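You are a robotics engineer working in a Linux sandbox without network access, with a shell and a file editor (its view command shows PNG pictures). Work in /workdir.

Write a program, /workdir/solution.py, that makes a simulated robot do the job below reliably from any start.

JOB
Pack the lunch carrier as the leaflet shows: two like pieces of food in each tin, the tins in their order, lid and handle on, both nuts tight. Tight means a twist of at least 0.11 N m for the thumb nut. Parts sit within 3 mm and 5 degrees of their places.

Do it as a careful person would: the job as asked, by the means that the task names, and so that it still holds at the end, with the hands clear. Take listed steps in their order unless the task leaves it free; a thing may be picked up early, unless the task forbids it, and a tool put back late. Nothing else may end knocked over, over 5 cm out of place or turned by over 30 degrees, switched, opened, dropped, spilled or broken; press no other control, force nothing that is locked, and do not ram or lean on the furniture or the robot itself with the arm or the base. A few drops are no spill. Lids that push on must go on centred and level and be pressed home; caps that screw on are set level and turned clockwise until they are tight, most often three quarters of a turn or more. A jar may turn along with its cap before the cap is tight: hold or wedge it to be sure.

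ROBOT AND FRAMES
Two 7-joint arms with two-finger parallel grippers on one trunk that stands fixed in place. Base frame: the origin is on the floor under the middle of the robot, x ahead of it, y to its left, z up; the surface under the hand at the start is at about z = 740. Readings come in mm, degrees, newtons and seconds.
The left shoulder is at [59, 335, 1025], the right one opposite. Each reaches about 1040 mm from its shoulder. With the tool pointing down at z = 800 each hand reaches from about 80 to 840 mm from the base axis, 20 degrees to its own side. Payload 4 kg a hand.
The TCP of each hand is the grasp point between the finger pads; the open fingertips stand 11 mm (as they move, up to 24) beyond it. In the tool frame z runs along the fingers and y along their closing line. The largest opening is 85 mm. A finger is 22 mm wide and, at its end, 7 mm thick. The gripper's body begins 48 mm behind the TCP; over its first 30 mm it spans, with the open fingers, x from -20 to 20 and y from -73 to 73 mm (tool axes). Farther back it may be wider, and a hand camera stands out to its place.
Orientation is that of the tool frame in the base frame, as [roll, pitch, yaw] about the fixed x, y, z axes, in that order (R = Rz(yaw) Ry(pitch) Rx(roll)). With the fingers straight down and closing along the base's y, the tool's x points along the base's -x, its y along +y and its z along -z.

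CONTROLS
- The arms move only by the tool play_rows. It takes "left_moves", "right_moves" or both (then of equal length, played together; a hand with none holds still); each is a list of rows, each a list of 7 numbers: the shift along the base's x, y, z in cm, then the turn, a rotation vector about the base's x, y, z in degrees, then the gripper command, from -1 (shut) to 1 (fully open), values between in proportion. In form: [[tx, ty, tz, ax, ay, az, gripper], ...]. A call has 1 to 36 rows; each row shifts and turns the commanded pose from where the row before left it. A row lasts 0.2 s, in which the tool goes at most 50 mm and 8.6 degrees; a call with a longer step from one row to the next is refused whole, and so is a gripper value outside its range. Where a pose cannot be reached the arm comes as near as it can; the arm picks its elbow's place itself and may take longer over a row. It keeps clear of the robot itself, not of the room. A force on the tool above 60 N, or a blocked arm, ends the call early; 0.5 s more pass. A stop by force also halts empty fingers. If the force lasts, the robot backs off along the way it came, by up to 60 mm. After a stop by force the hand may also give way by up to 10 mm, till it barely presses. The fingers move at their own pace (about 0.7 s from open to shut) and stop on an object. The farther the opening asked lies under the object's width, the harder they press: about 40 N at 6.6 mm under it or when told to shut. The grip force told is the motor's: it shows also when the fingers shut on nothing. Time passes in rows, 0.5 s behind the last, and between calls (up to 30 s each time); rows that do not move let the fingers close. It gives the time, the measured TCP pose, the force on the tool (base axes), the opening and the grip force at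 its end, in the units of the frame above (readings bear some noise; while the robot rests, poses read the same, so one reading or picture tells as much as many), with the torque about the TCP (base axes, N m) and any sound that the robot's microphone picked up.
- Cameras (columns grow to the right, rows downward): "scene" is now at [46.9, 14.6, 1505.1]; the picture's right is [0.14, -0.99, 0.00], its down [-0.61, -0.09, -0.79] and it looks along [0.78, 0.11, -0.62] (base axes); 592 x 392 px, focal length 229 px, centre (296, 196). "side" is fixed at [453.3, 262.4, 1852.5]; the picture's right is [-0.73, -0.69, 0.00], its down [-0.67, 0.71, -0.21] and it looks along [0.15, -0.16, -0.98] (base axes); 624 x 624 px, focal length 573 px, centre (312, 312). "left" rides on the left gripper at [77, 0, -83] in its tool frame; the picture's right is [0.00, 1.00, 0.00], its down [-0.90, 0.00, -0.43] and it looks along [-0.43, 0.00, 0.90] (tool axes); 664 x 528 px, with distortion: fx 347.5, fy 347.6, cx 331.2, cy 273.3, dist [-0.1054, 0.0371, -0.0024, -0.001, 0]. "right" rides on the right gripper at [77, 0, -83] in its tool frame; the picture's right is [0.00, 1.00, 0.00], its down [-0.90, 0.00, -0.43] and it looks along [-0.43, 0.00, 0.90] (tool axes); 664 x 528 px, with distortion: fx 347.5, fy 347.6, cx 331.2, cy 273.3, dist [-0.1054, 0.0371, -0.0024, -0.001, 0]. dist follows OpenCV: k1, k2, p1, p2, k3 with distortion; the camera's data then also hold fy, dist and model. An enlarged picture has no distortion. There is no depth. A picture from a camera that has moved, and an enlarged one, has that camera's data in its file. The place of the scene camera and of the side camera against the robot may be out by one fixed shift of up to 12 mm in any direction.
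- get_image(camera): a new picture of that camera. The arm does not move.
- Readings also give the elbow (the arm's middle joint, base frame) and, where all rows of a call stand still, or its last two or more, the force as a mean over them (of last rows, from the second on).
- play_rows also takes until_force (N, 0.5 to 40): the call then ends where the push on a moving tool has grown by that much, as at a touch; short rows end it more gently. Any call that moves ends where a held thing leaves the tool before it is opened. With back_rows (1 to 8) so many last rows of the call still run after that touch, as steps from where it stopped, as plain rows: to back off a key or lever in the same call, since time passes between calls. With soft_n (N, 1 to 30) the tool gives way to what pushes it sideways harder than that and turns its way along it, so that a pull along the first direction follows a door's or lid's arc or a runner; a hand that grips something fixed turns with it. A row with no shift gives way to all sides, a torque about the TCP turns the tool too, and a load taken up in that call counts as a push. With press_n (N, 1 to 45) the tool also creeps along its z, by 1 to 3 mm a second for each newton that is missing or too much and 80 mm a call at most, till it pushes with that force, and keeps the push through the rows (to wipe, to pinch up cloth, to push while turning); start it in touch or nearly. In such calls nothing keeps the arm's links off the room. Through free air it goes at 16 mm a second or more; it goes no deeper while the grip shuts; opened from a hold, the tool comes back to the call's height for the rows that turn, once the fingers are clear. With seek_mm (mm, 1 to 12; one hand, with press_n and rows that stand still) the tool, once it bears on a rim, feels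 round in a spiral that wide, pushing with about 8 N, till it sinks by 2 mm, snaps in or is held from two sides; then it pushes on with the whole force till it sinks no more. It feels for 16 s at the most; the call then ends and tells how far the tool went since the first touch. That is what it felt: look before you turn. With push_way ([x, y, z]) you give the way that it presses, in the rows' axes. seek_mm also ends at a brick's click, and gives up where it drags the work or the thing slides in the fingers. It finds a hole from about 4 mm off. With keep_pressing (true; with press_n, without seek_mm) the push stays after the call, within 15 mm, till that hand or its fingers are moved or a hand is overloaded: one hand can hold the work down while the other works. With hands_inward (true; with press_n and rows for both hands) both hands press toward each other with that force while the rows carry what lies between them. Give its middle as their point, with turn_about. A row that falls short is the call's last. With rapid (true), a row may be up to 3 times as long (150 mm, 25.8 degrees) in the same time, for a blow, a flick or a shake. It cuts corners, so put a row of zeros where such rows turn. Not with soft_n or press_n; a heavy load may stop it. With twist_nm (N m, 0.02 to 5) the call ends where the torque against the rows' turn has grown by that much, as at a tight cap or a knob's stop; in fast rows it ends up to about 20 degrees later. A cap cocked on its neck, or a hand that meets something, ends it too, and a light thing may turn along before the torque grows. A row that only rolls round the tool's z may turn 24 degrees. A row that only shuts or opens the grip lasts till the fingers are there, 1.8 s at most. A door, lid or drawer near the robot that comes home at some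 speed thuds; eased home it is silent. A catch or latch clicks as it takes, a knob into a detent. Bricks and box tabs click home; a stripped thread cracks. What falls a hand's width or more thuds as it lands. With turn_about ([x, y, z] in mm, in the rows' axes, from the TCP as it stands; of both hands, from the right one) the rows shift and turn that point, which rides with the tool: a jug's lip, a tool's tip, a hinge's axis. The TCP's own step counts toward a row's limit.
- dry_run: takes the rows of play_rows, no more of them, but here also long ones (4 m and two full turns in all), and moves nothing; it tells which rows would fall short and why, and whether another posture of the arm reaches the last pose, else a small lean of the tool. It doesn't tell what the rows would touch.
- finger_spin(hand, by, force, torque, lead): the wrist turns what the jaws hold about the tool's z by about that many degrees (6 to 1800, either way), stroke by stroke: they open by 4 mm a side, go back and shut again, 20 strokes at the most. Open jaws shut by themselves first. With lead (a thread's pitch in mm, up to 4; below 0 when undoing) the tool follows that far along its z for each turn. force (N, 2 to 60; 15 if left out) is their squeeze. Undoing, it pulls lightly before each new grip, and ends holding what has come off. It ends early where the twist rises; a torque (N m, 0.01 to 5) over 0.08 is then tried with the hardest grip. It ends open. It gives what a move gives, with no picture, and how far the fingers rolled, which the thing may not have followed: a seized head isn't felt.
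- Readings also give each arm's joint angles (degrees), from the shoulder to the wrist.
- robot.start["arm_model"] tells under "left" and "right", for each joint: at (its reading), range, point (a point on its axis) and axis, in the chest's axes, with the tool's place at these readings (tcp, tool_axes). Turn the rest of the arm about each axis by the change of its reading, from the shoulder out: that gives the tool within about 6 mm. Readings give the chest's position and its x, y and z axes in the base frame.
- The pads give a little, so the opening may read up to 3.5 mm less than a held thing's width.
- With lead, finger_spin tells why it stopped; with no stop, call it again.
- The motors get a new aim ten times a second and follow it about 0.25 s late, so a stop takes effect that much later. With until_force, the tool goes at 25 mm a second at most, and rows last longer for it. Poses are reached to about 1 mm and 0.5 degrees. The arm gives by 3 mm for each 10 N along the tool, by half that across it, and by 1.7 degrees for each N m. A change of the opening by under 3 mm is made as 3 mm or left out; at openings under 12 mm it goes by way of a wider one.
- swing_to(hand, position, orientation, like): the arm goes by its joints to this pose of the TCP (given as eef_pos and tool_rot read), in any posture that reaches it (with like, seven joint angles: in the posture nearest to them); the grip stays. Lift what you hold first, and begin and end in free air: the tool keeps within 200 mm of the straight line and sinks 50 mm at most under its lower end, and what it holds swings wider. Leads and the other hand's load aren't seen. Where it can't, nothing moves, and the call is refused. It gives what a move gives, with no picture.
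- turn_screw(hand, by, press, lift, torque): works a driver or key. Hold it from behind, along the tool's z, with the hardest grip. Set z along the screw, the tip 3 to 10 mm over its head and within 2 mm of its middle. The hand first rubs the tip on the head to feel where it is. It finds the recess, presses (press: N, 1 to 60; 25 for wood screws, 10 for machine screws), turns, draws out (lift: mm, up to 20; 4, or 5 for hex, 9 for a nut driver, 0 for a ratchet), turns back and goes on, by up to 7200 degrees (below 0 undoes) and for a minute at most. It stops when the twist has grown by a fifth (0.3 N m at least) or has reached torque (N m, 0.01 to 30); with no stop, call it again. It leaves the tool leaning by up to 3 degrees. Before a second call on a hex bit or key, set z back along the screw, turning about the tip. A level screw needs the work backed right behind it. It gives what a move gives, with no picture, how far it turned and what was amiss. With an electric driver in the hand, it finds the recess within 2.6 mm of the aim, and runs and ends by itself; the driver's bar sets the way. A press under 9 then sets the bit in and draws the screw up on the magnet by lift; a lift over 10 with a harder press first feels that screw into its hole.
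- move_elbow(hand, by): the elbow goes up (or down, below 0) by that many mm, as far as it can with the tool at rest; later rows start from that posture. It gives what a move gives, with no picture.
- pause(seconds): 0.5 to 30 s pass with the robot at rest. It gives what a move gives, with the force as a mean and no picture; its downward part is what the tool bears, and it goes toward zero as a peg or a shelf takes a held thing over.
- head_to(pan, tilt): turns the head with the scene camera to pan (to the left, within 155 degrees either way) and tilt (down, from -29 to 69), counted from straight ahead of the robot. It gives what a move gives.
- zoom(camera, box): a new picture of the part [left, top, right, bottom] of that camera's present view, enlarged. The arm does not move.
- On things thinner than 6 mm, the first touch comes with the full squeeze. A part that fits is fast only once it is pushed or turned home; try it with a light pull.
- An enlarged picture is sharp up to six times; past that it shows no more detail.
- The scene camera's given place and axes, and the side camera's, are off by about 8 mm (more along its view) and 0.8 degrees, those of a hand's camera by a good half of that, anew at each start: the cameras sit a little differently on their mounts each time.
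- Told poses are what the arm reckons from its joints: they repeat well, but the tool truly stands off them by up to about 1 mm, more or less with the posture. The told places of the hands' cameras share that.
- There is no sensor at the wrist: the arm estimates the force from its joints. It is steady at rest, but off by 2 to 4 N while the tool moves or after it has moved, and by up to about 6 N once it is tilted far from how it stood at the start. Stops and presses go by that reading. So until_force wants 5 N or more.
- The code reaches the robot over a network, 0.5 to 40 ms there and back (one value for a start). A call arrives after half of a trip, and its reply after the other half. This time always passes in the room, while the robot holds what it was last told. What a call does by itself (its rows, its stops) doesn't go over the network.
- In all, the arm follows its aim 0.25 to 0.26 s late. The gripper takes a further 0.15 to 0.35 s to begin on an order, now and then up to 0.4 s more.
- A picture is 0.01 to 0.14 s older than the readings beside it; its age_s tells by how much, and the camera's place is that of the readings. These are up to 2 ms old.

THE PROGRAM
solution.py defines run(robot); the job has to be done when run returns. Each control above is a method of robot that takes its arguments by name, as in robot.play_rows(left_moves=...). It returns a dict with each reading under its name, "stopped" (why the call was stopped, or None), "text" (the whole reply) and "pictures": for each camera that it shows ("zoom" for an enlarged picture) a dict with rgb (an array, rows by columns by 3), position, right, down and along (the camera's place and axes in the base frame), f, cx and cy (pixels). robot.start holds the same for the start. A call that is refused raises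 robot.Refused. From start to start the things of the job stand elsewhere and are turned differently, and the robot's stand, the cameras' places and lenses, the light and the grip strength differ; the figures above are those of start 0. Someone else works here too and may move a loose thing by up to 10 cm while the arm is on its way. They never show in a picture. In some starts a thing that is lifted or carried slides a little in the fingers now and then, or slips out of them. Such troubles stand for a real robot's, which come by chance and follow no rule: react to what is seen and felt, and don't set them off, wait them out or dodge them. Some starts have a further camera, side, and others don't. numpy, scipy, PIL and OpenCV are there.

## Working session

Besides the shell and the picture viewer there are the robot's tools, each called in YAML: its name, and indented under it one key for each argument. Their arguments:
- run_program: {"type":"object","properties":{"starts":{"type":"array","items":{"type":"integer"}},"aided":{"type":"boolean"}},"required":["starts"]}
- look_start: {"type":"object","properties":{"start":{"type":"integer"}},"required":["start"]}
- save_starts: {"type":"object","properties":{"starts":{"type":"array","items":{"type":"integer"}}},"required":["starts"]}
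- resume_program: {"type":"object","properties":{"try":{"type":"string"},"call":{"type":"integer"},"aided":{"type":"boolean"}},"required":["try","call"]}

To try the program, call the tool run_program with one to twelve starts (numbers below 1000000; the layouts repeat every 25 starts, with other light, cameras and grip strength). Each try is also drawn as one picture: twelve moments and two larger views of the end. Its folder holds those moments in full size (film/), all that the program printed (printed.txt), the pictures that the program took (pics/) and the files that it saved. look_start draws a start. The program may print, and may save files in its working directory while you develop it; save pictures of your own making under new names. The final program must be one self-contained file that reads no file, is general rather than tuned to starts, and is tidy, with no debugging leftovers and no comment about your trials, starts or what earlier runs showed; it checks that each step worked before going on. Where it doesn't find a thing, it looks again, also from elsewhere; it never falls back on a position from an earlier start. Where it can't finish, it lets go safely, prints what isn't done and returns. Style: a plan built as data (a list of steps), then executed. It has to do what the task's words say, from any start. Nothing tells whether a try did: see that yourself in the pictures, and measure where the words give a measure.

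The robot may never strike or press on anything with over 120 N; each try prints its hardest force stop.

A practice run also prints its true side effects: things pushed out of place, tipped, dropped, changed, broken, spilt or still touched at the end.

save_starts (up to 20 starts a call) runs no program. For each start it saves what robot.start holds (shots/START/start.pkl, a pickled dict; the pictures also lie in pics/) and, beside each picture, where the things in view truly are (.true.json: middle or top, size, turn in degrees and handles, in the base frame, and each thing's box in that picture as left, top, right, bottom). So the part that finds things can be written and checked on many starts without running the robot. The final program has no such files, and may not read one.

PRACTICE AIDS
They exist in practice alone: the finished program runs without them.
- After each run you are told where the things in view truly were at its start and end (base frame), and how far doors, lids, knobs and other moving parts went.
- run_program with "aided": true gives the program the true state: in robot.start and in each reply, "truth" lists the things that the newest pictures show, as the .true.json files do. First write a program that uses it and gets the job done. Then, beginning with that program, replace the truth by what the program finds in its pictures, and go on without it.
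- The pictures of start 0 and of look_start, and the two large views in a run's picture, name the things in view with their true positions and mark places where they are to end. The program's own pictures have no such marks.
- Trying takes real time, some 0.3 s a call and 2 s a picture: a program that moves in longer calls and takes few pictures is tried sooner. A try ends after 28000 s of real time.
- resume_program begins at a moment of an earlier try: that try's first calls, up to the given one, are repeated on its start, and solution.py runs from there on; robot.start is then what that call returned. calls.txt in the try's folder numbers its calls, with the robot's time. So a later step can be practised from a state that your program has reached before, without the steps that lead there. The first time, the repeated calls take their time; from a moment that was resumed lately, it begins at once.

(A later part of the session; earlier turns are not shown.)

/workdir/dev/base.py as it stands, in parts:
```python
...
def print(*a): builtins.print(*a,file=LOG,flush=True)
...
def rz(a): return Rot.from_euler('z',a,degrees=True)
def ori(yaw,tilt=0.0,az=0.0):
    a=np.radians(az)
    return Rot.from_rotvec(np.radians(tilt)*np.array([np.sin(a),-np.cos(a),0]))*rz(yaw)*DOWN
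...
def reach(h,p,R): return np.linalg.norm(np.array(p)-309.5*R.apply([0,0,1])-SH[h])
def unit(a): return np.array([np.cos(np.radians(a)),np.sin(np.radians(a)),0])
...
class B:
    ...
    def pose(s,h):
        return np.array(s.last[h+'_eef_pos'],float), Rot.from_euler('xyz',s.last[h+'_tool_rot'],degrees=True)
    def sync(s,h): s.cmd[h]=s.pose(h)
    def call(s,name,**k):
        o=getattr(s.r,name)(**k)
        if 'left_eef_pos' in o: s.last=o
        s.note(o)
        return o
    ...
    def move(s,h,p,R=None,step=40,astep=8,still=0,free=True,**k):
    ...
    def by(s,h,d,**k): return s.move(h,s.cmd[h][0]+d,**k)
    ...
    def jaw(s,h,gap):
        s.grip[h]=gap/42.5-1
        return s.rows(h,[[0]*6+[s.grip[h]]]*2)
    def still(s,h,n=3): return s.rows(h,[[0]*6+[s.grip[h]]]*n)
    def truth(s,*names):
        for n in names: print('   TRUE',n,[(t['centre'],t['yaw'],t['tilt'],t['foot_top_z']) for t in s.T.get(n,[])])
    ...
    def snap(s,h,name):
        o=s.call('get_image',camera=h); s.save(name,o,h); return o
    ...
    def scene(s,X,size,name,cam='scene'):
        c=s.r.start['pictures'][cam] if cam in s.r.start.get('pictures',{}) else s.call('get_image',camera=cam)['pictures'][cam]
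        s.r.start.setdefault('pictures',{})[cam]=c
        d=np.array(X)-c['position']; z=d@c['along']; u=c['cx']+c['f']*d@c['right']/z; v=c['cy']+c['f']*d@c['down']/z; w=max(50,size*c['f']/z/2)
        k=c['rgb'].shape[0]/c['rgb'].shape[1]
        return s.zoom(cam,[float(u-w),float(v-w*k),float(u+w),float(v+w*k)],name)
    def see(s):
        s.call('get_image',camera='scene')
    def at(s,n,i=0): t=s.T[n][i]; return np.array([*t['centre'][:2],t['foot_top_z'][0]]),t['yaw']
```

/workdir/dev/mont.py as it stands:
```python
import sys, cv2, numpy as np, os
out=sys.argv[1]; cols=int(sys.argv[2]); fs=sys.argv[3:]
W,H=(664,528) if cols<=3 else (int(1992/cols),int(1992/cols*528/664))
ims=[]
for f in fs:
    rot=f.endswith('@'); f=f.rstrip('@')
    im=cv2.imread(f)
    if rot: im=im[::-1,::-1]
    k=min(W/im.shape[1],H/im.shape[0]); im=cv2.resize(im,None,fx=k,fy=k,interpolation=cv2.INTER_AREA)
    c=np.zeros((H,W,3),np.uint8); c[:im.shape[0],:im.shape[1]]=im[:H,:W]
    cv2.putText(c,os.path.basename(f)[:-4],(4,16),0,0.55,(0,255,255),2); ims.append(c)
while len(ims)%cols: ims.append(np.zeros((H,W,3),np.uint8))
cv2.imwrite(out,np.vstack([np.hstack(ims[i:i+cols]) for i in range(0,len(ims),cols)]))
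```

```bash
cd /workdir/runs/011_start0; sed -E 's/J \[[^]]*\]//; s/T \[[^]]*\]//; s/\[ *0\. +0\. +0\. +0\. +0\. +0\. +//' log.txt | cut -c1-190 | awk '/^rows|TRUE|stopped/ || /until/ || /770\./'
```

```text
rows 2 0.18]  r -> [568.8, 180.5, 778.1] [-170.5, -1.6, -36.0] F [-1.14, -0.47, 0.24]  gap 50.7 0.0  t 90.4  
rows 2 0.41]  r -> [574.5, -244.6, 925.1] [-170.1, -1.7, -36.4] F [1.06, -0.23, 0.58]  gap 60.8 0.0  t 98.2  
move [ 575. -245.  770.] r481  r -> [575.8, -245.6, 769.5] [-170.1, -1.6, -36.4] F [-2.9, 0.4, 0.0]  gap 60.8 0.2  t 100.3  
rows 2 -0.15]  r -> [575.5, -245.1, 770.0] [-170.4, -1.6, -36.2] F [-1.02, -0.41, 0.65]  gap 36.3 1.4  t 102.3 stopped in row 2 (right hand): the held thing left the tool; the commanded pose
rows 3 -0.15]  r -> [575.4, -245.1, 770.0] [-170.4, -1.7, -36.2] F [0.04, -0.37, -0.99]  gap 36.3 0.8  t 103.5  
rows 2 0.18]  r -> [615.6, 146.1, 777.4] [-170.3, -1.9, -35.9] F [-0.74, -0.64, -0.67]  gap 49.9 0.0  t 113.5  
   TRUE stuffed vine leaf [([616.0, 149.0, 762.0], -8.0, 1, [750.0, 773.0]), ([571.0, 183.0, 762.0], 30.0, 0, [751.0, 772.0])]
rows 2 -0.29]  l -> [598.1, 586.9, 939.4] [-179.9, 0.2, -160.9] F [-0.8, 0.53, -1.36]  gap 30.0 0.1  t 124.0  
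rows 2 -1.]  l -> [599.3, 586.3, 775.0] [-179.9, 0.2, -160.9] F [-0.57, -1.05, -0.13]  gap 4.3 37.3  t 127.8  
   TRUE red tin [([592.0, 164.0, 885.0], 54.0, 0, [864.0, 905.0])]
move [545.67 198.39 880.  ] r529 {'until_force': 6} l -> [545.8, 198.6, 880.7] [179.9, 0.0, -125.9] F [1.3, 0.2, -2.5]  gap 4.3 36.8  t 142.7  
move [545.67 198.39 812.  ] r512 {'until_force': 8} l -> [546.0, 198.2, 823.8] [-180.0, 0.1, -125.9] F [-1.2, 0.6, 0.7]  gap 4.3 37.1  t 145.9 stopped in row 13 (left hand): the force on the
   TRUE red tin [([593.0, 165.0, 807.0], 54.0, 0, [787.0, 827.0])]
rows 2 -0.53]  l -> [545.9, 198.2, 823.8] [-180.0, 0.1, -125.9] F [-1.07, 0.55, 0.53]  gap 19.9 0.0  t 147.3  
   TRUE red tin [([593.0, 165.0, 807.0], 54.0, 0, [787.0, 827.0])]
   TRUE carrier frame [([593.0, 164.0, 813.0], -126.0, 0, [740.0, 886.0])]
rows 2 0.41]  r -> [575.1, -94.8, 923.7] [-170.1, -1.7, -36.2] F [0.11, 0.59, 0.09]  gap 60.1 0.0  t 154.6  
move [575. -95. 770.] r518  r -> [574.6, -95.3, 770.2] [-170.1, -1.7, -36.2] F [-0.8, -0.1, -1.1]  gap 60.1 0.0  t 156.7  
rows 2 -0.13]  r -> [574.6, -95.4, 770.5] [-170.1, -1.7, -36.2] F [-0.85, -0.04, -0.78]  gap 39.8 9.6  t 158.5  
rows 3 -0.13]  r -> [574.6, -95.4, 770.5] [-170.1, -1.7, -36.2] F [-0.83, 0.02, -0.82]  gap 39.8 9.6  t 159.6  
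rows 2 0.18]  r -> [568.3, 180.4, 818.2] [-169.9, -1.9, -35.9] F [-0.84, -0.38, -1.5]  gap 49.5 0.1  t 168.6  
rows 2 0.41]  r -> [644.8, -170.0, 923.9] [-169.8, -1.5, -36.0] F [-1.97, -0.25, -0.65]  gap 60.8 0.1  t 173.4  
move [ 645. -170.  770.] r562  r -> [645.8, -169.8, 770.2] [-170.2, -1.9, -36.0] F [-0.3, -1.5, 0.2]  gap 60.8 0.1  t 175.5  
rows 2 -0.2]  r -> [645.2, -170.1, 770.8] [-170.0, -1.9, -36.0] F [0.04, -0.94, 1.06]  gap 38.6 17.9  t 177.6  
rows 3 -0.2]  r -> [645.1, -170.1, 770.8] [-170.0, -1.9, -36.0] F [1.01, -0.76, 2.75]  gap 38.6 18.2  t 178.7  
rows 2 0.18]  r -> [615.9, 146.5, 817.5] [-170.4, -1.6, -36.4] F [-0.14, 0.84, -0.88]  gap 50.3 0.0  t 187.7  
   TRUE kibbeh dome [([571.0, 184.0, 804.0], -90.0, 0, [791.0, 818.0]), ([618.0, 150.0, 804.0], 69.0, 0, [791.0, 818.0])]
rows 2 -0.29]  l -> [739.0, 289.3, 839.8] [-179.8, 0.0, -78.2] F [0.43, -1.07, -0.3]  gap 30.0 0.1  t 195.2  
rows 2 -1.]  l -> [779.3, 288.4, 775.6] [-179.9, -0.1, -77.9] F [-0.1, 1.62, -0.51]  gap 4.3 37.2  t 198.9  
   TRUE yellow tin [([593.0, 166.0, 884.0], -123.0, 0, [863.0, 904.0])]
move [544.67 196.39 880.  ] r529 {'until_force': 6} l -> [545.0, 197.8, 896.3] [-179.3, -0.1, -125.7] F [-0.2, 1.9, 0.7]  gap 4.3 36.9  t 206.2 stopped in row 4 (left hand): the force on the
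move [544.67 196.39 852.  ] r518 {'until_force': 8} l -> [546.1, 196.6, 883.2] [-179.4, -0.4, -126.3] F [1.0, 0.9, -0.2]  gap 4.3 36.9  t 207.8 stopped in row 5 (left hand): the force on the
   TRUE yellow tin [([593.0, 163.0, 867.0], -124.0, 9, [833.0, 902.0])]
rows 2 -0.53]  l -> [544.8, 197.2, 882.6] [-179.9, 0.0, -125.9] F [0.6, 0.3, -0.81]  gap 19.9 0.0  t 209.3  
   TRUE yellow tin [([592.0, 163.0, 860.0], -125.0, 14, [820.0, 900.0])]
   TRUE carrier frame [([592.0, 164.0, 813.0], -125.0, 0, [740.0, 886.0])]
rows 2 0.41]  r -> [575.0, -170.3, 923.8] [-170.3, -1.7, -36.1] F [0.47, 0.03, 0.27]  gap 60.5 0.1  t 216.2  
move [ 575. -170.  770.] r494  r -> [575.2, -169.7, 770.7] [-170.3, -1.6, -36.2] F [0.5, 0.0, 0.7]  gap 60.5 0.1  t 218.3  
rows 2 -0.13]  r -> [578.4, -166.8, 775.9] [-169.4, -2.0, -36.1] F [-0.18, 0.4, 1.1]  gap 35.5 0.1  t 220.2  ['heard: crash']
rows 3 -0.13]  r -> [575.5, -170.2, 770.9] [-170.3, -1.6, -36.2] F [-0.67, -1.03, 0.43]  gap 35.1 0.1  t 220.5 stopped in row 1 (right hand): the held thing left the tool; the commanded pose
rows 2 0.18]  r -> [569.0, 187.4, 864.9] [-170.9, -2.4, -36.0] F [1.09, 1.77, 1.0]  gap 49.1 0.1  t 231.8  
rows 2 0.41]  r -> [645.1, -245.1, 923.8] [-170.1, -1.4, -36.1] F [-0.23, -1.86, -0.06]  gap 59.7 0.0  t 238.5  
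move [ 645. -245.  770.] r551  r -> [644.7, -245.3, 769.9] [-170.2, -1.9, -36.2] F [-0.9, -0.7, -0.6]  gap 59.7 0.1  t 240.6  
rows 2 -0.2]  r -> [644.6, -245.0, 770.1] [-170.2, -1.9, -36.2] F [0.07, -1.47, -0.21]  gap 33.5 0.0  t 242.1  ['heard: crash']
rows 3 -0.2]  r -> [644.6, -245.0, 770.2] [-170.2, -1.9, -36.2] F [0.68, -2.05, 0.13]  gap 33.5 0.1  t 243.2  
rows 2 0.18]  r -> [615.8, 147.9, 864.6] [-169.7, -1.6, -36.2] F [-1.27, -0.65, 1.4]  gap 49.5 0.0  t 254.4  
   TRUE semolina biscuit [([599.0, -5000.0, -59989.0], -49.0, 0, [-60000.0, -59977.0]), ([599.0, -6000.0, -59989.0], 110.0, 0, [-60000.0, -59977.0])]
```

View /workdir/runs/011_start0/film.png

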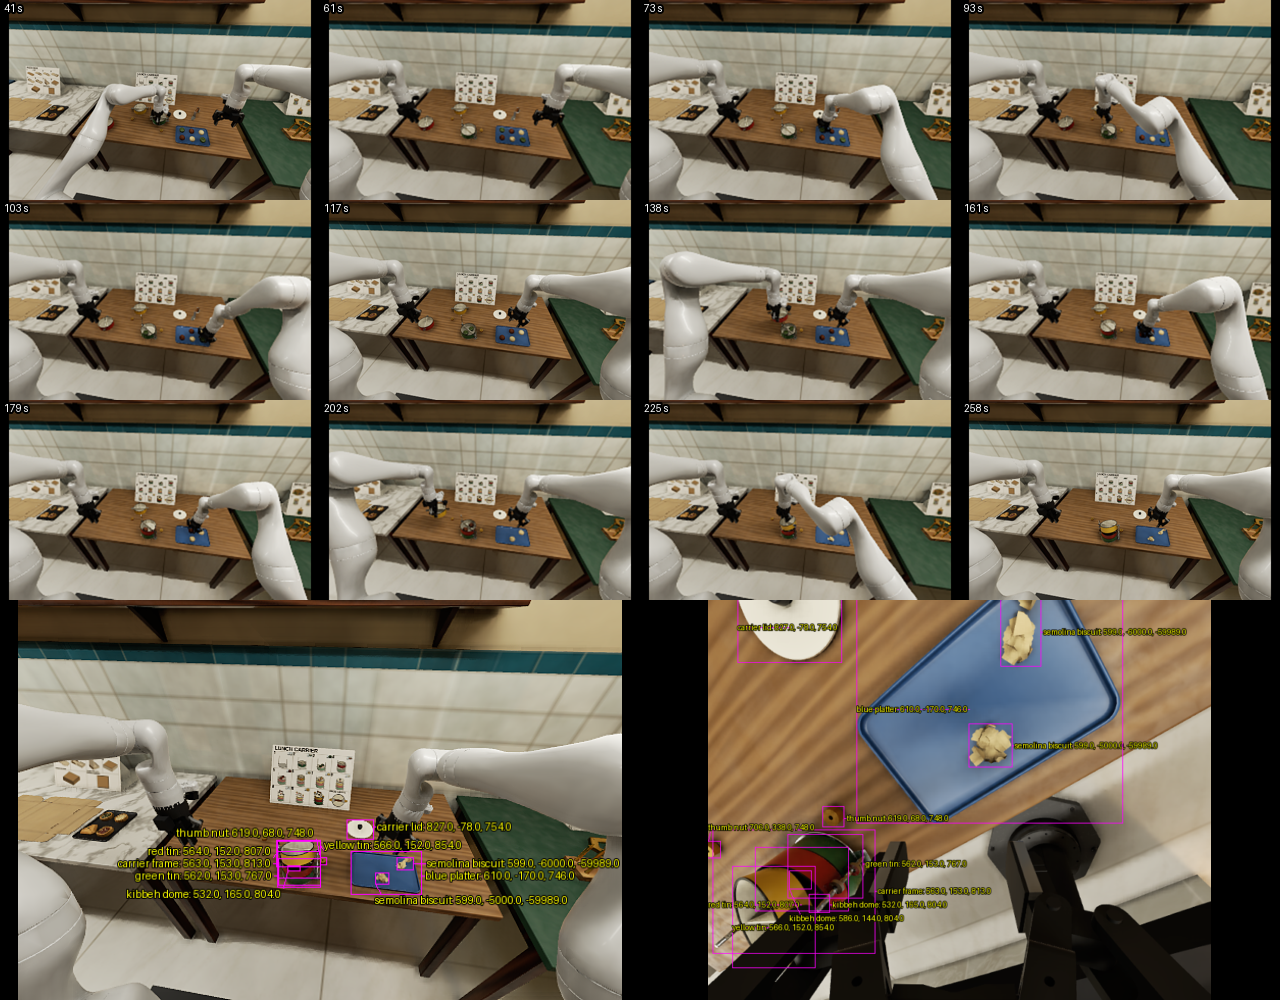

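```bash
cd /workdir; cat dev/base.py > solution.py; cat >> solution.py <<'E'

def run(robot):
    b=B(robot); h='right'; b.quiet=True
    b.call('swing_to',hand=h,position=[520,-300,1000],orientation=[180,0,0],like=[0,25,0,85,0,70,0]); b.sync(h)
    for n,x,y,lim in(('bisc',575,-170,30),('bisc',645,-245,30),('vine',575,-245,30),('kib',575,-95,30)):
        V=np.array([x,y,744.]); R=ori(140)
        b.move(h,V+[0,0,100],R); b.jaw(h,56); b.move(h,V+[0,0,40],step=20);b.move(h,V+[0,0,24],step=5)
        out=[]
        for g in np.arange(44,35.9,-.5):
            o=b.jaw(h,g); o2=b.still(h,2)
            out.append(f"{g}:{o['right_finger_gap']}/{o['right_finger_force']}>{o2['right_finger_gap']}/{o2['right_finger_force']}"+('S' if o['stopped'] else '')+('C' if 'crash' in o['text']+o2['text'] else ''))
            b.jaw(h,48)
            if out[-1].endswith('C'): break
        print(n,' '.join(out))
        b.jaw(h,56); b.move(h,V+[0,0,100],R)
E
```

```text
(no output)
```

run_program:
  starts: [0]
  aided: true

```text
start 0: the program ran to its end; ended at 270 s after 217 calls; force stops 0; side effects: lc food0a broken; lc food1a broken; lc food2a broken; lc food2b broken; picture: runs/012_start0/film.png
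truly, at the start (base frame, mm): carrier frame middle [735.0, 100.0, 813.0], turned -90.0 degrees; green tin middle [587.0, 306.0, 760.0], turned -75.0 degrees; stuffed vine leaf middle [575.0, -245.0, 755.0], turned -10.0 degrees; stuffed vine leaf middle [645.0, -95.0, 755.0], turned 30.0 degrees; red tin middle [618.0, 531.0, 760.0], turned 19.0 degrees; kibbeh dome middle [575.0, -95.0, 757.0], turned -90.0 degrees; kibbeh dome middle [645.0, -170.0, 757.0], turned 70.0 degrees; yellow tin middle [836.0, 301.0, 760.0], turned -78.0 degrees; semolina biscuit middle [575.0, -170.0, 755.0], turned -50.0 degrees; semolina biscuit middle [645.0, -245.0, 755.0], turned 110.0 degrees; carrier lid middle [827.0, -78.0, 754.0], turned 79.0 degrees; carrier handle middle [854.0, -225.0, 771.0], turned -28.0 degrees; thumb nut middle [706.0, 338.0, 748.0], turned -123.0 degrees; thumb nut middle [619.0, 68.0, 748.0], turned -17.0 degrees; blue platter middle [610.0, -170.0, 746.0], turned -90.0 degrees
truly, at the end (base frame, mm): carrier frame middle [735.0, 100.0, 813.0], turned -90.0 degrees; green tin middle [587.0, 306.0, 760.0], turned -75.0 degrees; stuffed vine leaf middle [575.0, -245.0, 755.0], turned -11.0 degrees; stuffed vine leaf middle [645.0, -95.0, 755.0], turned 30.0 degrees; red tin middle [618.0, 531.0, 760.0], turned 19.0 degrees; kibbeh dome middle [575.0, -95.0, 757.0], turned -91.0 degrees; kibbeh dome middle [645.0, -170.0, 757.0], turned 70.0 degrees; yellow tin middle [836.0, 301.0, 760.0], turned -78.0 degrees; semolina biscuit middle [599.0, -5000.0, -59989.0], turned -49.0 degrees; semolina biscuit middle [599.0, -6000.0, -59989.0], turned 111.0 degrees; carrier lid middle [827.0, -78.0, 754.0], turned 79.0 degrees; carrier handle middle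 [854.0, -225.0, 771.0], turned -28.0 degrees; thumb nut middle [706.0, 338.0, 748.0], turned -123.0 degrees; thumb nut middle [619.0, 68.0, 748.0], turned -17.0 degrees; blue platter middle [610.0, -170.0, 746.0], turned -90.0 degrees
```

```bash
cd /workdir/runs/012_start0; cat log.txt
```

```text
bisc 44.0:44.5/0.1>44.5/0.0 43.5:43.3/0.0>43.3/0.0 43.0:43.3/0.0>43.3/0.1 42.5:42.5/0.0>42.5/0.0 42.0:42.5/0.1>42.5/0.1 41.5:42.1/2.7>42.1/2.8 41.0:42.1/3.3>42.1/3.2 40.5:42.1/4.0>42.1/5.0 40.0:42.1/8.2>42.1/7.9 39.5:42.1/7.9>42.1/7.6 39.0:42.1/10.7>42.1/9.9 38.5:42.1/15.2>42.1/15.2 38.0:42.1/15.0>42.1/15.5 37.5:42.1/19.4>42.1/19.2 37.0:35.1/0.1>37.8/0.0SC
bisc 44.0:44.1/0.0>44.1/0.0 43.5:44.1/0.1>44.1/0.1 43.0:43.3/0.1>43.3/0.0 42.5:43.3/0.1>43.3/0.0 42.0:42.1/0.2>42.1/0.3 41.5:42.1/2.4>42.1/3.0 41.0:42.1/4.1>42.1/3.1 40.5:42.1/4.9>42.1/4.8 40.0:42.1/7.8>42.1/7.3 39.5:42.1/7.9>42.1/8.2 39.0:42.1/13.3>42.1/13.6 38.5:42.1/14.9>42.1/15.5 38.0:42.1/15.8>42.1/15.6 37.5:42.1/20.9>42.1/21.7 37.0:35.1/0.1>37.8/0.0SC
vine 44.0:44.1/0.1>44.1/0.0 43.5:44.1/0.0>44.1/0.1 43.0:43.3/0.1>43.3/0.1 42.5:43.3/0.0>43.3/0.0 42.0:42.5/0.3>42.5/0.6 41.5:41.7/0.4>41.7/0.8 41.0:40.2/1.2>39.8/1.1 40.5:41.0/1.3>41.0/0.9 40.0:40.6/1.2>40.6/0.6 39.5:39.4/2.1>39.4/1.3 39.0:39.8/1.7>39.8/0.8 38.5:39.4/1.7>39.4/1.7 38.0:38.6/2.5>38.6/2.2 37.5:38.2/1.8>38.2/2.0 37.0:37.8/2.5>37.8/2.6 36.5:37.8/3.0>37.8/2.8 36.0:36.7/2.7>36.3/0.9S
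kib 44.0:44.1/0.2>44.1/0.0 43.5:44.1/0.1>44.1/0.0 43.0:42.9/0.1>42.9/0.1 42.5:42.9/0.1>42.9/0.0 42.0:42.5/0.5>42.5/0.2 41.5:41.7/1.6>41.7/2.2 41.0:41.7/2.9>41.7/2.4 40.5:41.3/3.3>41.3/2.4 40.0:41.3/3.6>41.3/3.6 39.5:41.0/6.4>41.0/6.2 39.0:39.4/34.6>47.6/1.4 38.5:39.8/8.5>39.8/1.2S 38.0:40.2/0.0>38.2/4.1S 37.5:37.8/0.6>38.2/2.5S 37.0:38.2/3.1>38.2/3.1 36.5:37.8/6.2>37.8/5.9 36.0:37.8/4.4>37.8/4.9
```

```bash
cd /workdir; cat dev/base.py > solution.py; cat >> solution.py <<'E'

def run(robot):
    b=B(robot,{'left':20/42.5-1,'right':38/42.5-1}); h='right'; b.quiet=True
    F=np.array([592.5,164,0]); FY=54
    def put(side,floor):
        X=F+29*side*unit(FY+90)+[0,0,floor+25]; R=ori(FY+90,6,44)
        b.move(h,[*b.cmd[h][0][:2],925]); b.move(h,[X[0],X[1],925],R); b.move(h,X+[0,0,10],step=20); b.move(h,X,step=4,still=2)
        b.jaw(h,50); b.move(h,[X[0],X[1],925]); b.snap(h,f'q{floor}{side}')
    def get(x,y,g):
        V=np.array([x,y,744.]); R=ori(FY+90,6,44)
        b.move(h,V+[0,0,180],R); b.jaw(h,56); b.move(h,V+[0,0,40],step=20); o=b.move(h,V+[0,0,15],step=2,until_force=5); print('touch',o['right_eef_pos'],o['right_force']); b.move(h,V+[0,0,25],step=3); b.jaw(h,g); o=b.by(h,[0,0,30],still=2); print(g,o['right_finger_gap'],o['right_finger_force'])
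    def tin(name,yaw,floor):
        l='left'; b.see(); G,y=b.at(name); y=y+180*np.round((yaw-y)/180)
        g=G+58.5*unit(y+90); b.move(l,g+[0,0,200],ori(y)) if reach(l,g+[0,0,200],ori(y))<720 else b.move(l,g+[-40,0,100],ori(y)); b.jaw(l,30); b.move(l,g+[0,0,80]); b.move(l,g+[0,0,36],step=20); b.jaw(l,0)
        b.snap(l,name[:3]+'g'); b.truth(name)
        b.by(l,[-10,0,30]); b.snap(l,name[:3]+'h'); b.truth(name); b.move(l,[560,380,940]); g=F+58.5*unit(FY+90)
        b.move(l,g+[0,0,940],ori(FY)); b.move(l,g+[0,0,902],still=2); b.snap(l,name[:3]+'0'); b.truth(name)
        X,y=b.at(name); e=(FY-y+90)%180-90; p,R=b.pose(l); g=F+rz(e).apply((p-X)*[1,1,0]); R=rz(e)*R
        b.move(l,g+[0,0,915],R); b.move(l,g+[0,0,902],R,still=2); b.snap(l,name[:3]+'1'); b.truth(name)
        b.move(l,g+[0,0,880],step=4,until_force=6); b.move(l,g+[0,0,floor+25],step=5,until_force=8); b.snap(l,name[:3]+'2'); b.truth(name)
        b.jaw(l,20); b.move(l,g+[0,0,930]); b.move(l,[450,450,1000],ori(180)); b.scene(F+[0,0,800],300,'s'+name[:3]); b.truth(name,'carrier frame')
    put(1,751); get(575,-245,40); put(-1,751); b.truth('stuffed vine leaf'); b.move(h,[560,-150,950])
    tin('red tin',19,787)
    z=b.at('red tin')[0][2]+4
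    get(575,-95,41); put(1,z); get(645,-170,41); put(-1,z); b.truth('kibbeh dome'); b.move(h,[560,-150,950])
    tin('yellow tin',102,z+36)
    z=b.at('yellow tin')[0][2]+4
    get(575,-170,41); put(1,z); get(645,-245,41); put(-1,z); b.truth('semolina biscuit'); b.move(h,[560,-150,950])
    b.quiet=False
    L=np.array([827,-78,740.]); R=ori(200,25,20)
    b.move(h,L+[0,0,110],R); b.jaw(h,50); b.snap(h,'l0'); b.move(h,L+[0,0,40]-R.apply([0,0,0])+[-8,-3,0],step=15); b.snap(h,'l1'); b.scene(L,200,'sl')
E
```

```text
(no output)
```

resume_program:
  try: "010_start0"
  call: 55
  aided: true

```text
start 0: the program ran to its end; ended at 272 s after 134 calls; force stops 0; side effects: none; picture: runs/013_start0/film.png
truly, at the start (base frame, mm): carrier frame middle [735.0, 100.0, 813.0], turned -90.0 degrees; green tin middle [587.0, 306.0, 760.0], turned -75.0 degrees; stuffed vine leaf middle [575.0, -245.0, 755.0], turned -10.0 degrees; stuffed vine leaf middle [645.0, -95.0, 755.0], turned 30.0 degrees; red tin middle [618.0, 531.0, 760.0], turned 19.0 degrees; kibbeh dome middle [575.0, -95.0, 757.0], turned -90.0 degrees; kibbeh dome middle [645.0, -170.0, 757.0], turned 70.0 degrees; yellow tin middle [836.0, 301.0, 760.0], turned -78.0 degrees; semolina biscuit middle [575.0, -170.0, 755.0], turned -50.0 degrees; semolina biscuit middle [645.0, -245.0, 755.0], turned 110.0 degrees; carrier lid middle [827.0, -78.0, 754.0], turned 79.0 degrees; carrier handle middle [854.0, -225.0, 771.0], turned -28.0 degrees; thumb nut middle [706.0, 338.0, 748.0], turned -123.0 degrees; thumb nut middle [619.0, 68.0, 748.0], turned -17.0 degrees; blue platter middle [610.0, -170.0, 746.0], turned -90.0 degrees
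truly, at the end (base frame, mm): carrier frame middle [593.0, 164.0, 813.0], turned -126.0 degrees; green tin middle [592.0, 164.0, 767.0], turned -126.0 degrees; stuffed vine leaf middle [617.0, 148.0, 762.0], turned -9.0 degrees; stuffed vine leaf middle [570.0, 183.0, 762.0], turned 33.0 degrees; red tin middle [593.0, 164.0, 807.0], turned 54.0 degrees; kibbeh dome middle [570.0, 182.0, 804.0], turned -90.0 degrees; yellow tin middle [593.0, 164.0, 847.0], turned -126.0 degrees; semolina biscuit middle [571.0, 181.0, 842.0], turned -50.0 degrees; semolina biscuit middle [618.0, 148.0, 842.0], turned 111.0 degrees; carrier lid middle [827.0, -78.0, 754.0], turned 79.0 degrees; carrier handle middle [854.0, -225.0, 771.0], turned -28.0 degrees; thumb nut middle [706.0, 338.0, 748.0], turned -123.0 degrees; thumb nut middle [619.0, 68.0, 748.0], turned -17.0 degrees; blue platter middle [610.0, -170.0, 746.0], turned -90.0 degrees; carrier leaflet middle [1056.0, 184.0, 873.0], turned -91.0 degrees
```

```bash
cd /workdir/runs/013_start0; sed -E 's/J \[[^]]*\]//; s/T \[[^]]*\]//' log.txt | cut -c1-200; tail -1 calls.txt; python3 ../../dev/mont.py ../../dev/m1.png 3 yel1.png yel2.png syel.png q831.0-1.png l1.png sl.png
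```

```text
touch [575.7, -244.5, 766.4] [-2.4, -1.1, 1.3]
40 40.2 1.3
   TRUE stuffed vine leaf [([617.0, 148.0, 762.0], -9.0, 0, [751.0, 772.0]), ([570.0, 183.0, 762.0], 33.0, 0, [751.0, 772.0])]
   TRUE red tin [([618.0, 531.0, 760.0], 19.0, 0, [740.0, 780.0])]
   TRUE red tin [([608.0, 532.0, 790.0], 19.0, 0, [770.0, 810.0])]
   TRUE red tin [([592.0, 165.0, 886.0], 53.0, 0, [866.0, 906.0])]
   TRUE red tin [([593.0, 164.0, 886.0], 54.0, 0, [866.0, 906.0])]
   TRUE red tin [([593.0, 164.0, 807.0], 54.0, 0, [787.0, 828.0])]
   TRUE red tin [([593.0, 164.0, 807.0], 54.0, 0, [787.0, 827.0])]
   TRUE carrier frame [([593.0, 164.0, 813.0], -126.0, 0, [740.0, 886.0])]
touch [575.0, -95.3, 766.4] [-1.2, -0.3, 2.8]
41 41.7 1.5
touch [645.8, -170.2, 766.0] [0.4, -0.6, 1.6]
41 41.7 1.4
   TRUE kibbeh dome [([570.0, 182.0, 804.0], -90.0, 0, [791.0, 818.0]), ([618.0, 148.0, 804.0], 69.0, 0, [791.0, 818.0])]
   TRUE yellow tin [([836.0, 301.0, 760.0], -78.0, 0, [740.0, 780.0])]
   TRUE yellow tin [([825.0, 302.0, 788.0], -78.0, 0, [767.0, 808.0])]
   TRUE yellow tin [([592.0, 165.0, 886.0], -126.0, 0, [866.0, 907.0])]
   TRUE yellow tin [([592.0, 164.0, 886.0], -126.0, 0, [866.0, 906.0])]
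   TRUE yellow tin [([593.0, 164.0, 847.0], -126.0, 0, [827.0, 867.0])]
   TRUE yellow tin [([593.0, 164.0, 847.0], -126.0, 0, [827.0, 867.0])]
   TRUE carrier frame [([593.0, 164.0, 813.0], -126.0, 0, [740.0, 886.0])]
touch [575.4, -169.6, 766.4] [-1.0, -0.7, 2.4]
41 42.5 5.0
touch [644.8, -244.5, 766.4] [1.8, -0.6, 0.7]
41 42.5 3.4
   TRUE semolina biscuit [([571.0, 181.0, 842.0], -50.0, 0, [831.0, 853.0]), ([618.0, 148.0, 842.0], 111.0, 0, [831.0, 853.0])]
move [827. -78. 850.] r685  r -> [827.2, -77.8, 851.3] [179.9, -24.9, 19.7] F [1.4, -1.3, 0.6]  gap 49.5 0.1  t 269.0  
rows 2 [0.   0.   0.   0.   0.   0.   0.18]  r -> [826.9, -77.8, 849.7] [179.9, -24.9, 19.7] F [1.39, -1.31, 0.69]  gap 49.5 0.0  t 270.7  
move [819. -81. 780.] r669  r -> [819.5, -80.8, 780.7] [179.9, -25.0, 20.1] F [0.4, -0.5, -1.5]  gap 49.5 0.0  t 272.4  
189 272.4 s zoom
```

View /workdir/dev/m1.png

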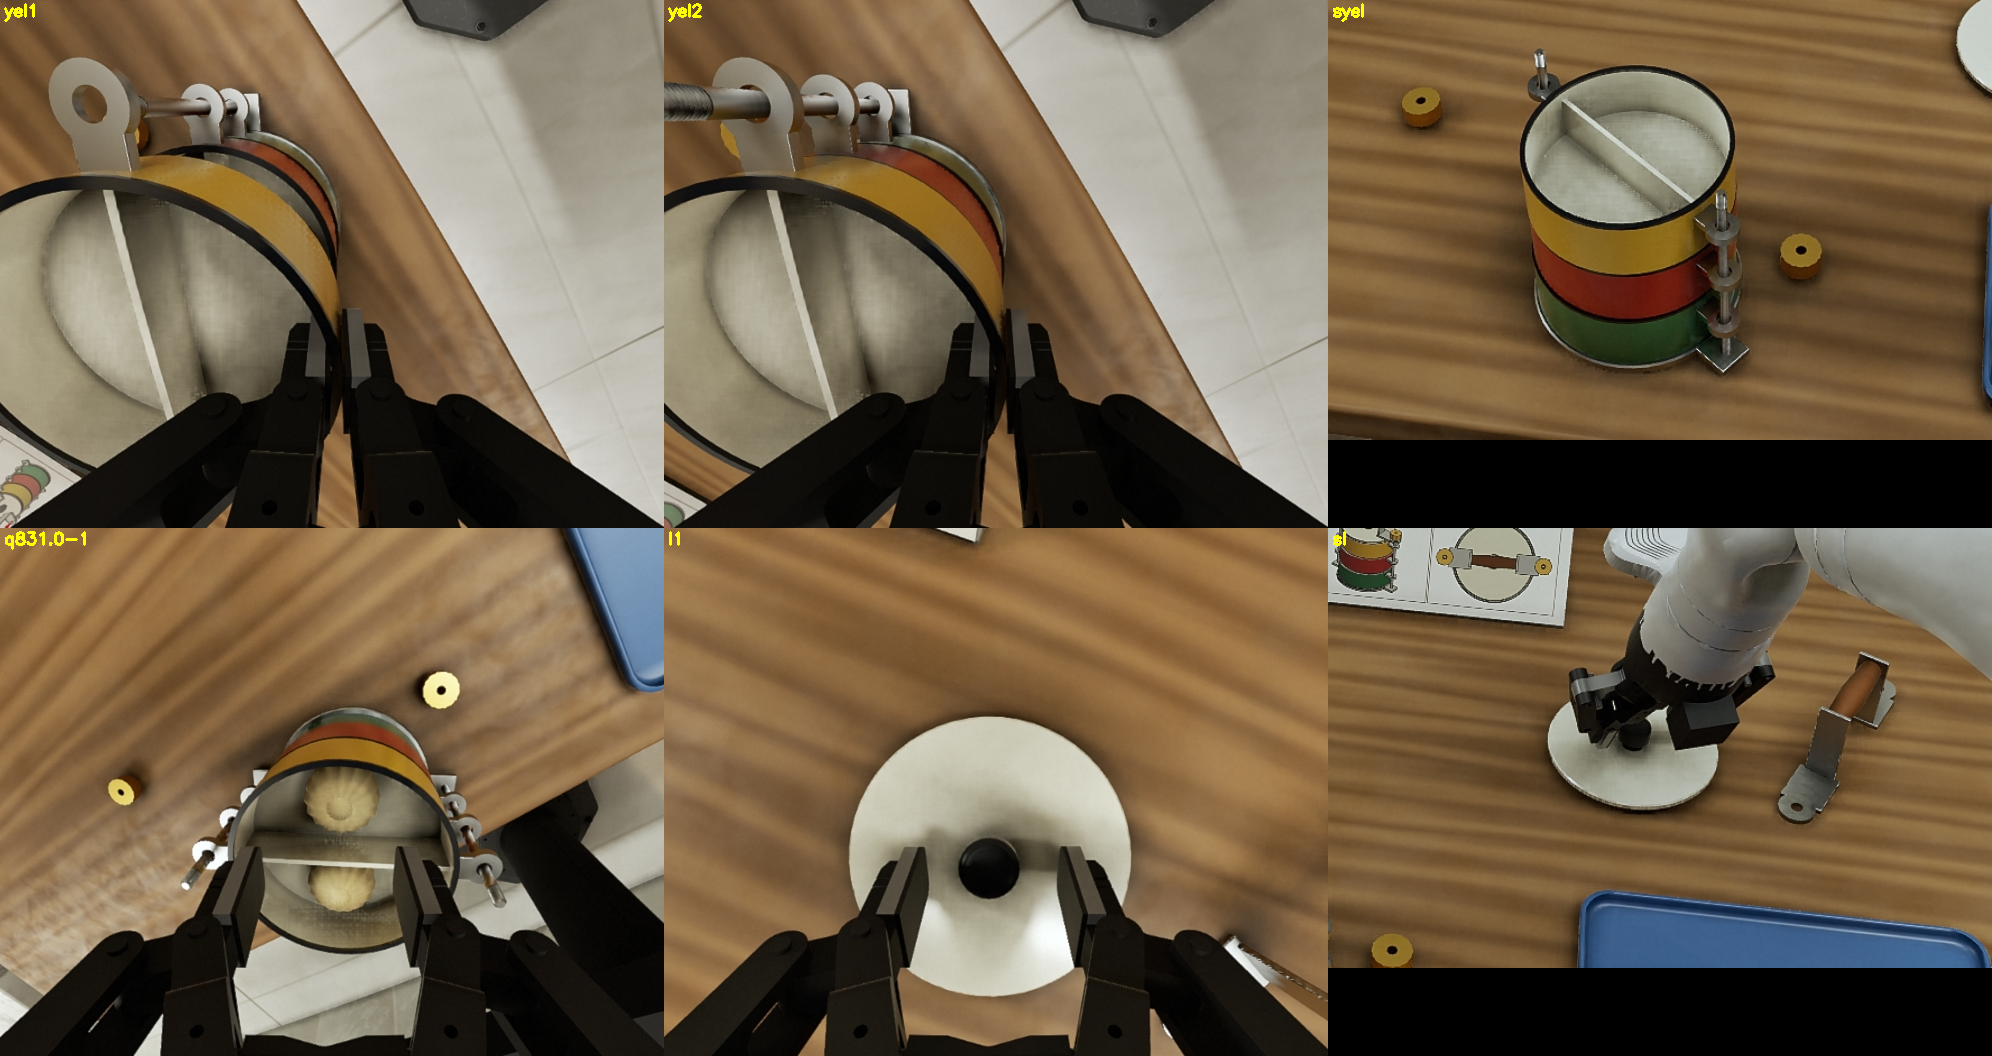

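```bash
cd /workdir; cat dev/base.py > solution.py; cat >> solution.py <<'E'

def run(robot):
    b=B(robot,{'left':20/42.5-1,'right':50/42.5-1}); h='right'
    F=np.array([592.7,164,0]); FY=54
    b.by(h,[0,0,-2]); b.jaw(h,0); b.by(h,[0,0,40],still=2); b.snap(h,'l2'); b.truth('carrier lid'); b.scene([827,-78,790],200,'sl2')
    p,R=b.pose(h); d=rz(25).apply(p-b.at('carrier lid')[0]); R=rz(25)*R
    b.move(h,[720,-50,950]); b.move(h,F+d+[0,0,905],R); b.move(h,F+d+[0,0,875],step=10,still=2); b.snap(h,'l3'); b.truth('carrier lid'); b.scene(F+[0,0,880],220,'sl3')
    b.move(h,F+d+[0,0,855],step=2,until_force=6); b.still(h); b.snap(h,'l4'); b.truth('carrier lid')
    b.by(h,[0,0,-4],step=1,free=False); b.still(h);  b.snap(h,'l5'); b.truth('carrier lid')
    b.jaw(h,45); b.by(h,[-15,-15,70]); b.snap(h,'l6'); b.truth('carrier lid'); b.scene(F+[0,0,880],220,'sl6')
    H=np.array([854,-225,740.]); R=ori(152,22,-28)
    b.move(h,[700,-150,950]); b.move(h,H+[0,0,52]-R.apply([0,0,70]),R); b.snap(h,'h0'); b.move(h,H+[0,0,52]-R.apply([0,0,8]),step=15); b.jaw(h,0); b.snap(h,'h1'); b.truth('carrier handle')
    b.by(h,[-10,0,40],still=2); b.snap(h,'h2'); b.truth('carrier handle')
    X,y=b.at('carrier handle'); e=(FY-y+90)%180-90; p,R=b.pose(h); d=rz(e).apply(p-X); R=rz(e)*R
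    b.move(h,[700,-150,990]); b.move(h,F+d+[0,0,920],R); b.move(h,F+d+[0,0,895],step=10,still=2); b.snap(h,'h3'); b.truth('carrier handle'); b.scene(F+[0,0,900],260,'sh3')
    b.move(h,F+d+[0,0,860],step=3,until_force=6); b.still(h); b.snap(h,'h4'); b.truth('carrier handle')
    b.jaw(h,45); b.by(h,[-15,-15,70]); b.snap(h,'h5'); b.truth('carrier handle'); b.move(h,[560,-200,1000]); b.scene(F+[0,0,880],220,'sh5'); b.truth('carrier handle','carrier lid','carrier frame')
E
```

```text
(no output)
```

resume_program:
  try: "013_start0"
  call: 189
  aided: true

```text
start 0: the program ran to its end; ended at 311 s after 42 calls; force stops 0; side effects: none; picture: runs/014_start0/film.png
truly, at the start (base frame, mm): carrier frame middle [735.0, 100.0, 813.0], turned -90.0 degrees; green tin middle [587.0, 306.0, 760.0], turned -75.0 degrees; stuffed vine leaf middle [575.0, -245.0, 755.0], turned -10.0 degrees; stuffed vine leaf middle [645.0, -95.0, 755.0], turned 30.0 degrees; red tin middle [618.0, 531.0, 760.0], turned 19.0 degrees; kibbeh dome middle [575.0, -95.0, 757.0], turned -90.0 degrees; kibbeh dome middle [645.0, -170.0, 757.0], turned 70.0 degrees; yellow tin middle [836.0, 301.0, 760.0], turned -78.0 degrees; semolina biscuit middle [575.0, -170.0, 755.0], turned -50.0 degrees; semolina biscuit middle [645.0, -245.0, 755.0], turned 110.0 degrees; carrier lid middle [827.0, -78.0, 754.0], turned 79.0 degrees; carrier handle middle [854.0, -225.0, 771.0], turned -28.0 degrees; thumb nut middle [706.0, 338.0, 748.0], turned -123.0 degrees; thumb nut middle [619.0, 68.0, 748.0], turned -17.0 degrees; blue platter middle [610.0, -170.0, 746.0], turned -90.0 degrees
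truly, at the end (base frame, mm): carrier frame middle [590.0, 175.0, 813.0], turned -126.0 degrees; green tin middle [591.0, 174.0, 767.0], turned -126.0 degrees; stuffed vine leaf middle [616.0, 158.0, 762.0], turned -10.0 degrees; stuffed vine leaf middle [570.0, 193.0, 762.0], turned 33.0 degrees; red tin middle [592.0, 173.0, 813.0], turned 49.0 degrees; kibbeh dome middle [557.0, 166.0, 813.0], turned -104.0 degrees; kibbeh dome middle [612.0, 148.0, 798.0], turned 73.0 degrees; yellow tin middle [836.0, 301.0, 760.0], turned -78.0 degrees; semolina biscuit middle [579.0, 186.0, 826.0], turned -47.0 degrees; semolina biscuit middle [624.0, 146.0, 821.0], turned 107.0 degrees; carrier lid middle [633.0, 59.0, 768.0], turned 112.0 degrees; carrier handle middle [691.0, 36.0, 760.0], turned 66.0 degrees; thumb nut middle [706.0, 338.0, 748.0], turned -123.0 degrees; thumb nut middle [615.0, 70.0, 750.0], turned -5.0 degrees; blue platter middle [610.0, -170.0, 746.0], turned -90.0 degrees
```

```bash
cd /workdir/runs/014_start0; sed -E 's/J \[[^]]*\]//; s/T \[[^]]*\]//; s/\[ *0\. +0\. +0\. +0\. +0\. +0\. +//' log.txt | cut -c1-170 | awk '/^rows|TRUE|stopped/ || /until/'; tail -1 calls.txt; python3 ../../dev/mont.py ../../dev/m1.png 3 sl2.png l3.png l6.png h0.png h2.png h3.png sh3.png h5.png sh5.png
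```

```text
rows 2 -1.]  r -> [818.7, -80.8, 777.8] [179.9, -25.2, 20.2] F [-0.02, -0.04, 1.51]  gap 22.2 39.5  t 271.7  
   TRUE carrier lid [([828.0, -79.0, 795.0], 79.0, 0, [780.0, 810.0])]
   TRUE carrier lid [([592.0, 165.0, 890.0], 104.0, 0, [875.0, 905.0])]
move [585.79 158.46 893.5 ] r604 {'until_force': 6} r -> [585.3, 158.5, 893.5] [179.9, -25.3, 44.6] F [0.0, -0.7, -0.6]  gap 22.2 39.6  t 281.1  
rows 3 -1.]  r -> [585.3, 158.5, 893.7] [179.9, -25.3, 44.6] F [-0.07, -0.73, -0.52]  gap 22.2 39.9  t 282.2  
   TRUE carrier lid [([592.0, 164.0, 870.0], 104.0, 0, [855.0, 885.0])]
rows 3 -1.]  r -> [585.8, 158.6, 890.1] [180.0, -25.4, 44.6] F [0.61, -1.6, 0.2]  gap 22.2 40.4  t 284.7  
   TRUE carrier lid [([593.0, 165.0, 867.0], 104.0, 0, [852.0, 882.0])]
rows 2 0.06]  r -> [585.4, 158.3, 889.8] [-179.6, -25.0, 44.4] F [0.66, -1.12, -1.02]  gap 45.6 0.1  t 286.1  
   TRUE carrier lid [([600.0, 141.0, 847.0], 98.0, 17, [810.0, 883.0])]
rows 2 -1.]  r -> [851.0, -224.0, 799.4] [179.7, -21.9, -28.1] F [0.54, -1.68, 0.25]  gap 18.7 40.0  t 295.0  
   TRUE carrier handle [([853.0, -226.0, 771.0], -28.0, 0, [740.0, 802.0])]
   TRUE carrier handle [([844.0, -224.0, 811.0], -28.0, 1, [780.0, 843.0])]
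   TRUE carrier handle [([593.0, 163.0, 927.0], 55.0, 1, [895.0, 958.0])]
move [591.22 162.09 919.8 ] r638 {'until_force': 6} r -> [592.0, 161.9, 946.0] [-179.5, -21.8, 54.4] F [-0.8, 0.0, 0.2]  gap 18.7 39.9  t 304.4 stopped in row 6 (right ha
rows 3 -1.]  r -> [592.1, 162.1, 946.0] [-179.6, -21.7, 54.5] F [-0.67, 0.1, -0.02]  gap 18.7 39.8  t 305.6  
   TRUE carrier handle [([593.0, 164.0, 917.0], 55.0, 1, [886.0, 949.0])]
rows 2 0.06]  r -> [592.1, 162.0, 946.1] [-179.6, -21.7, 54.5] F [-0.23, 0.44, -0.14]  gap 45.2 0.2  t 307.1  
   TRUE carrier handle [([673.0, 39.0, 771.0], 73.0, 112, [727.0, 816.0])]
   TRUE carrier handle [([691.0, 36.0, 760.0], 66.0, 108, [736.0, 784.0])]
   TRUE carrier lid [([633.0, 59.0, 768.0], 112.0, 15, [732.0, 803.0])]
   TRUE carrier frame [([590.0, 175.0, 813.0], -126.0, 0, [740.0, 886.0])]
231 311.2 s zoom
```

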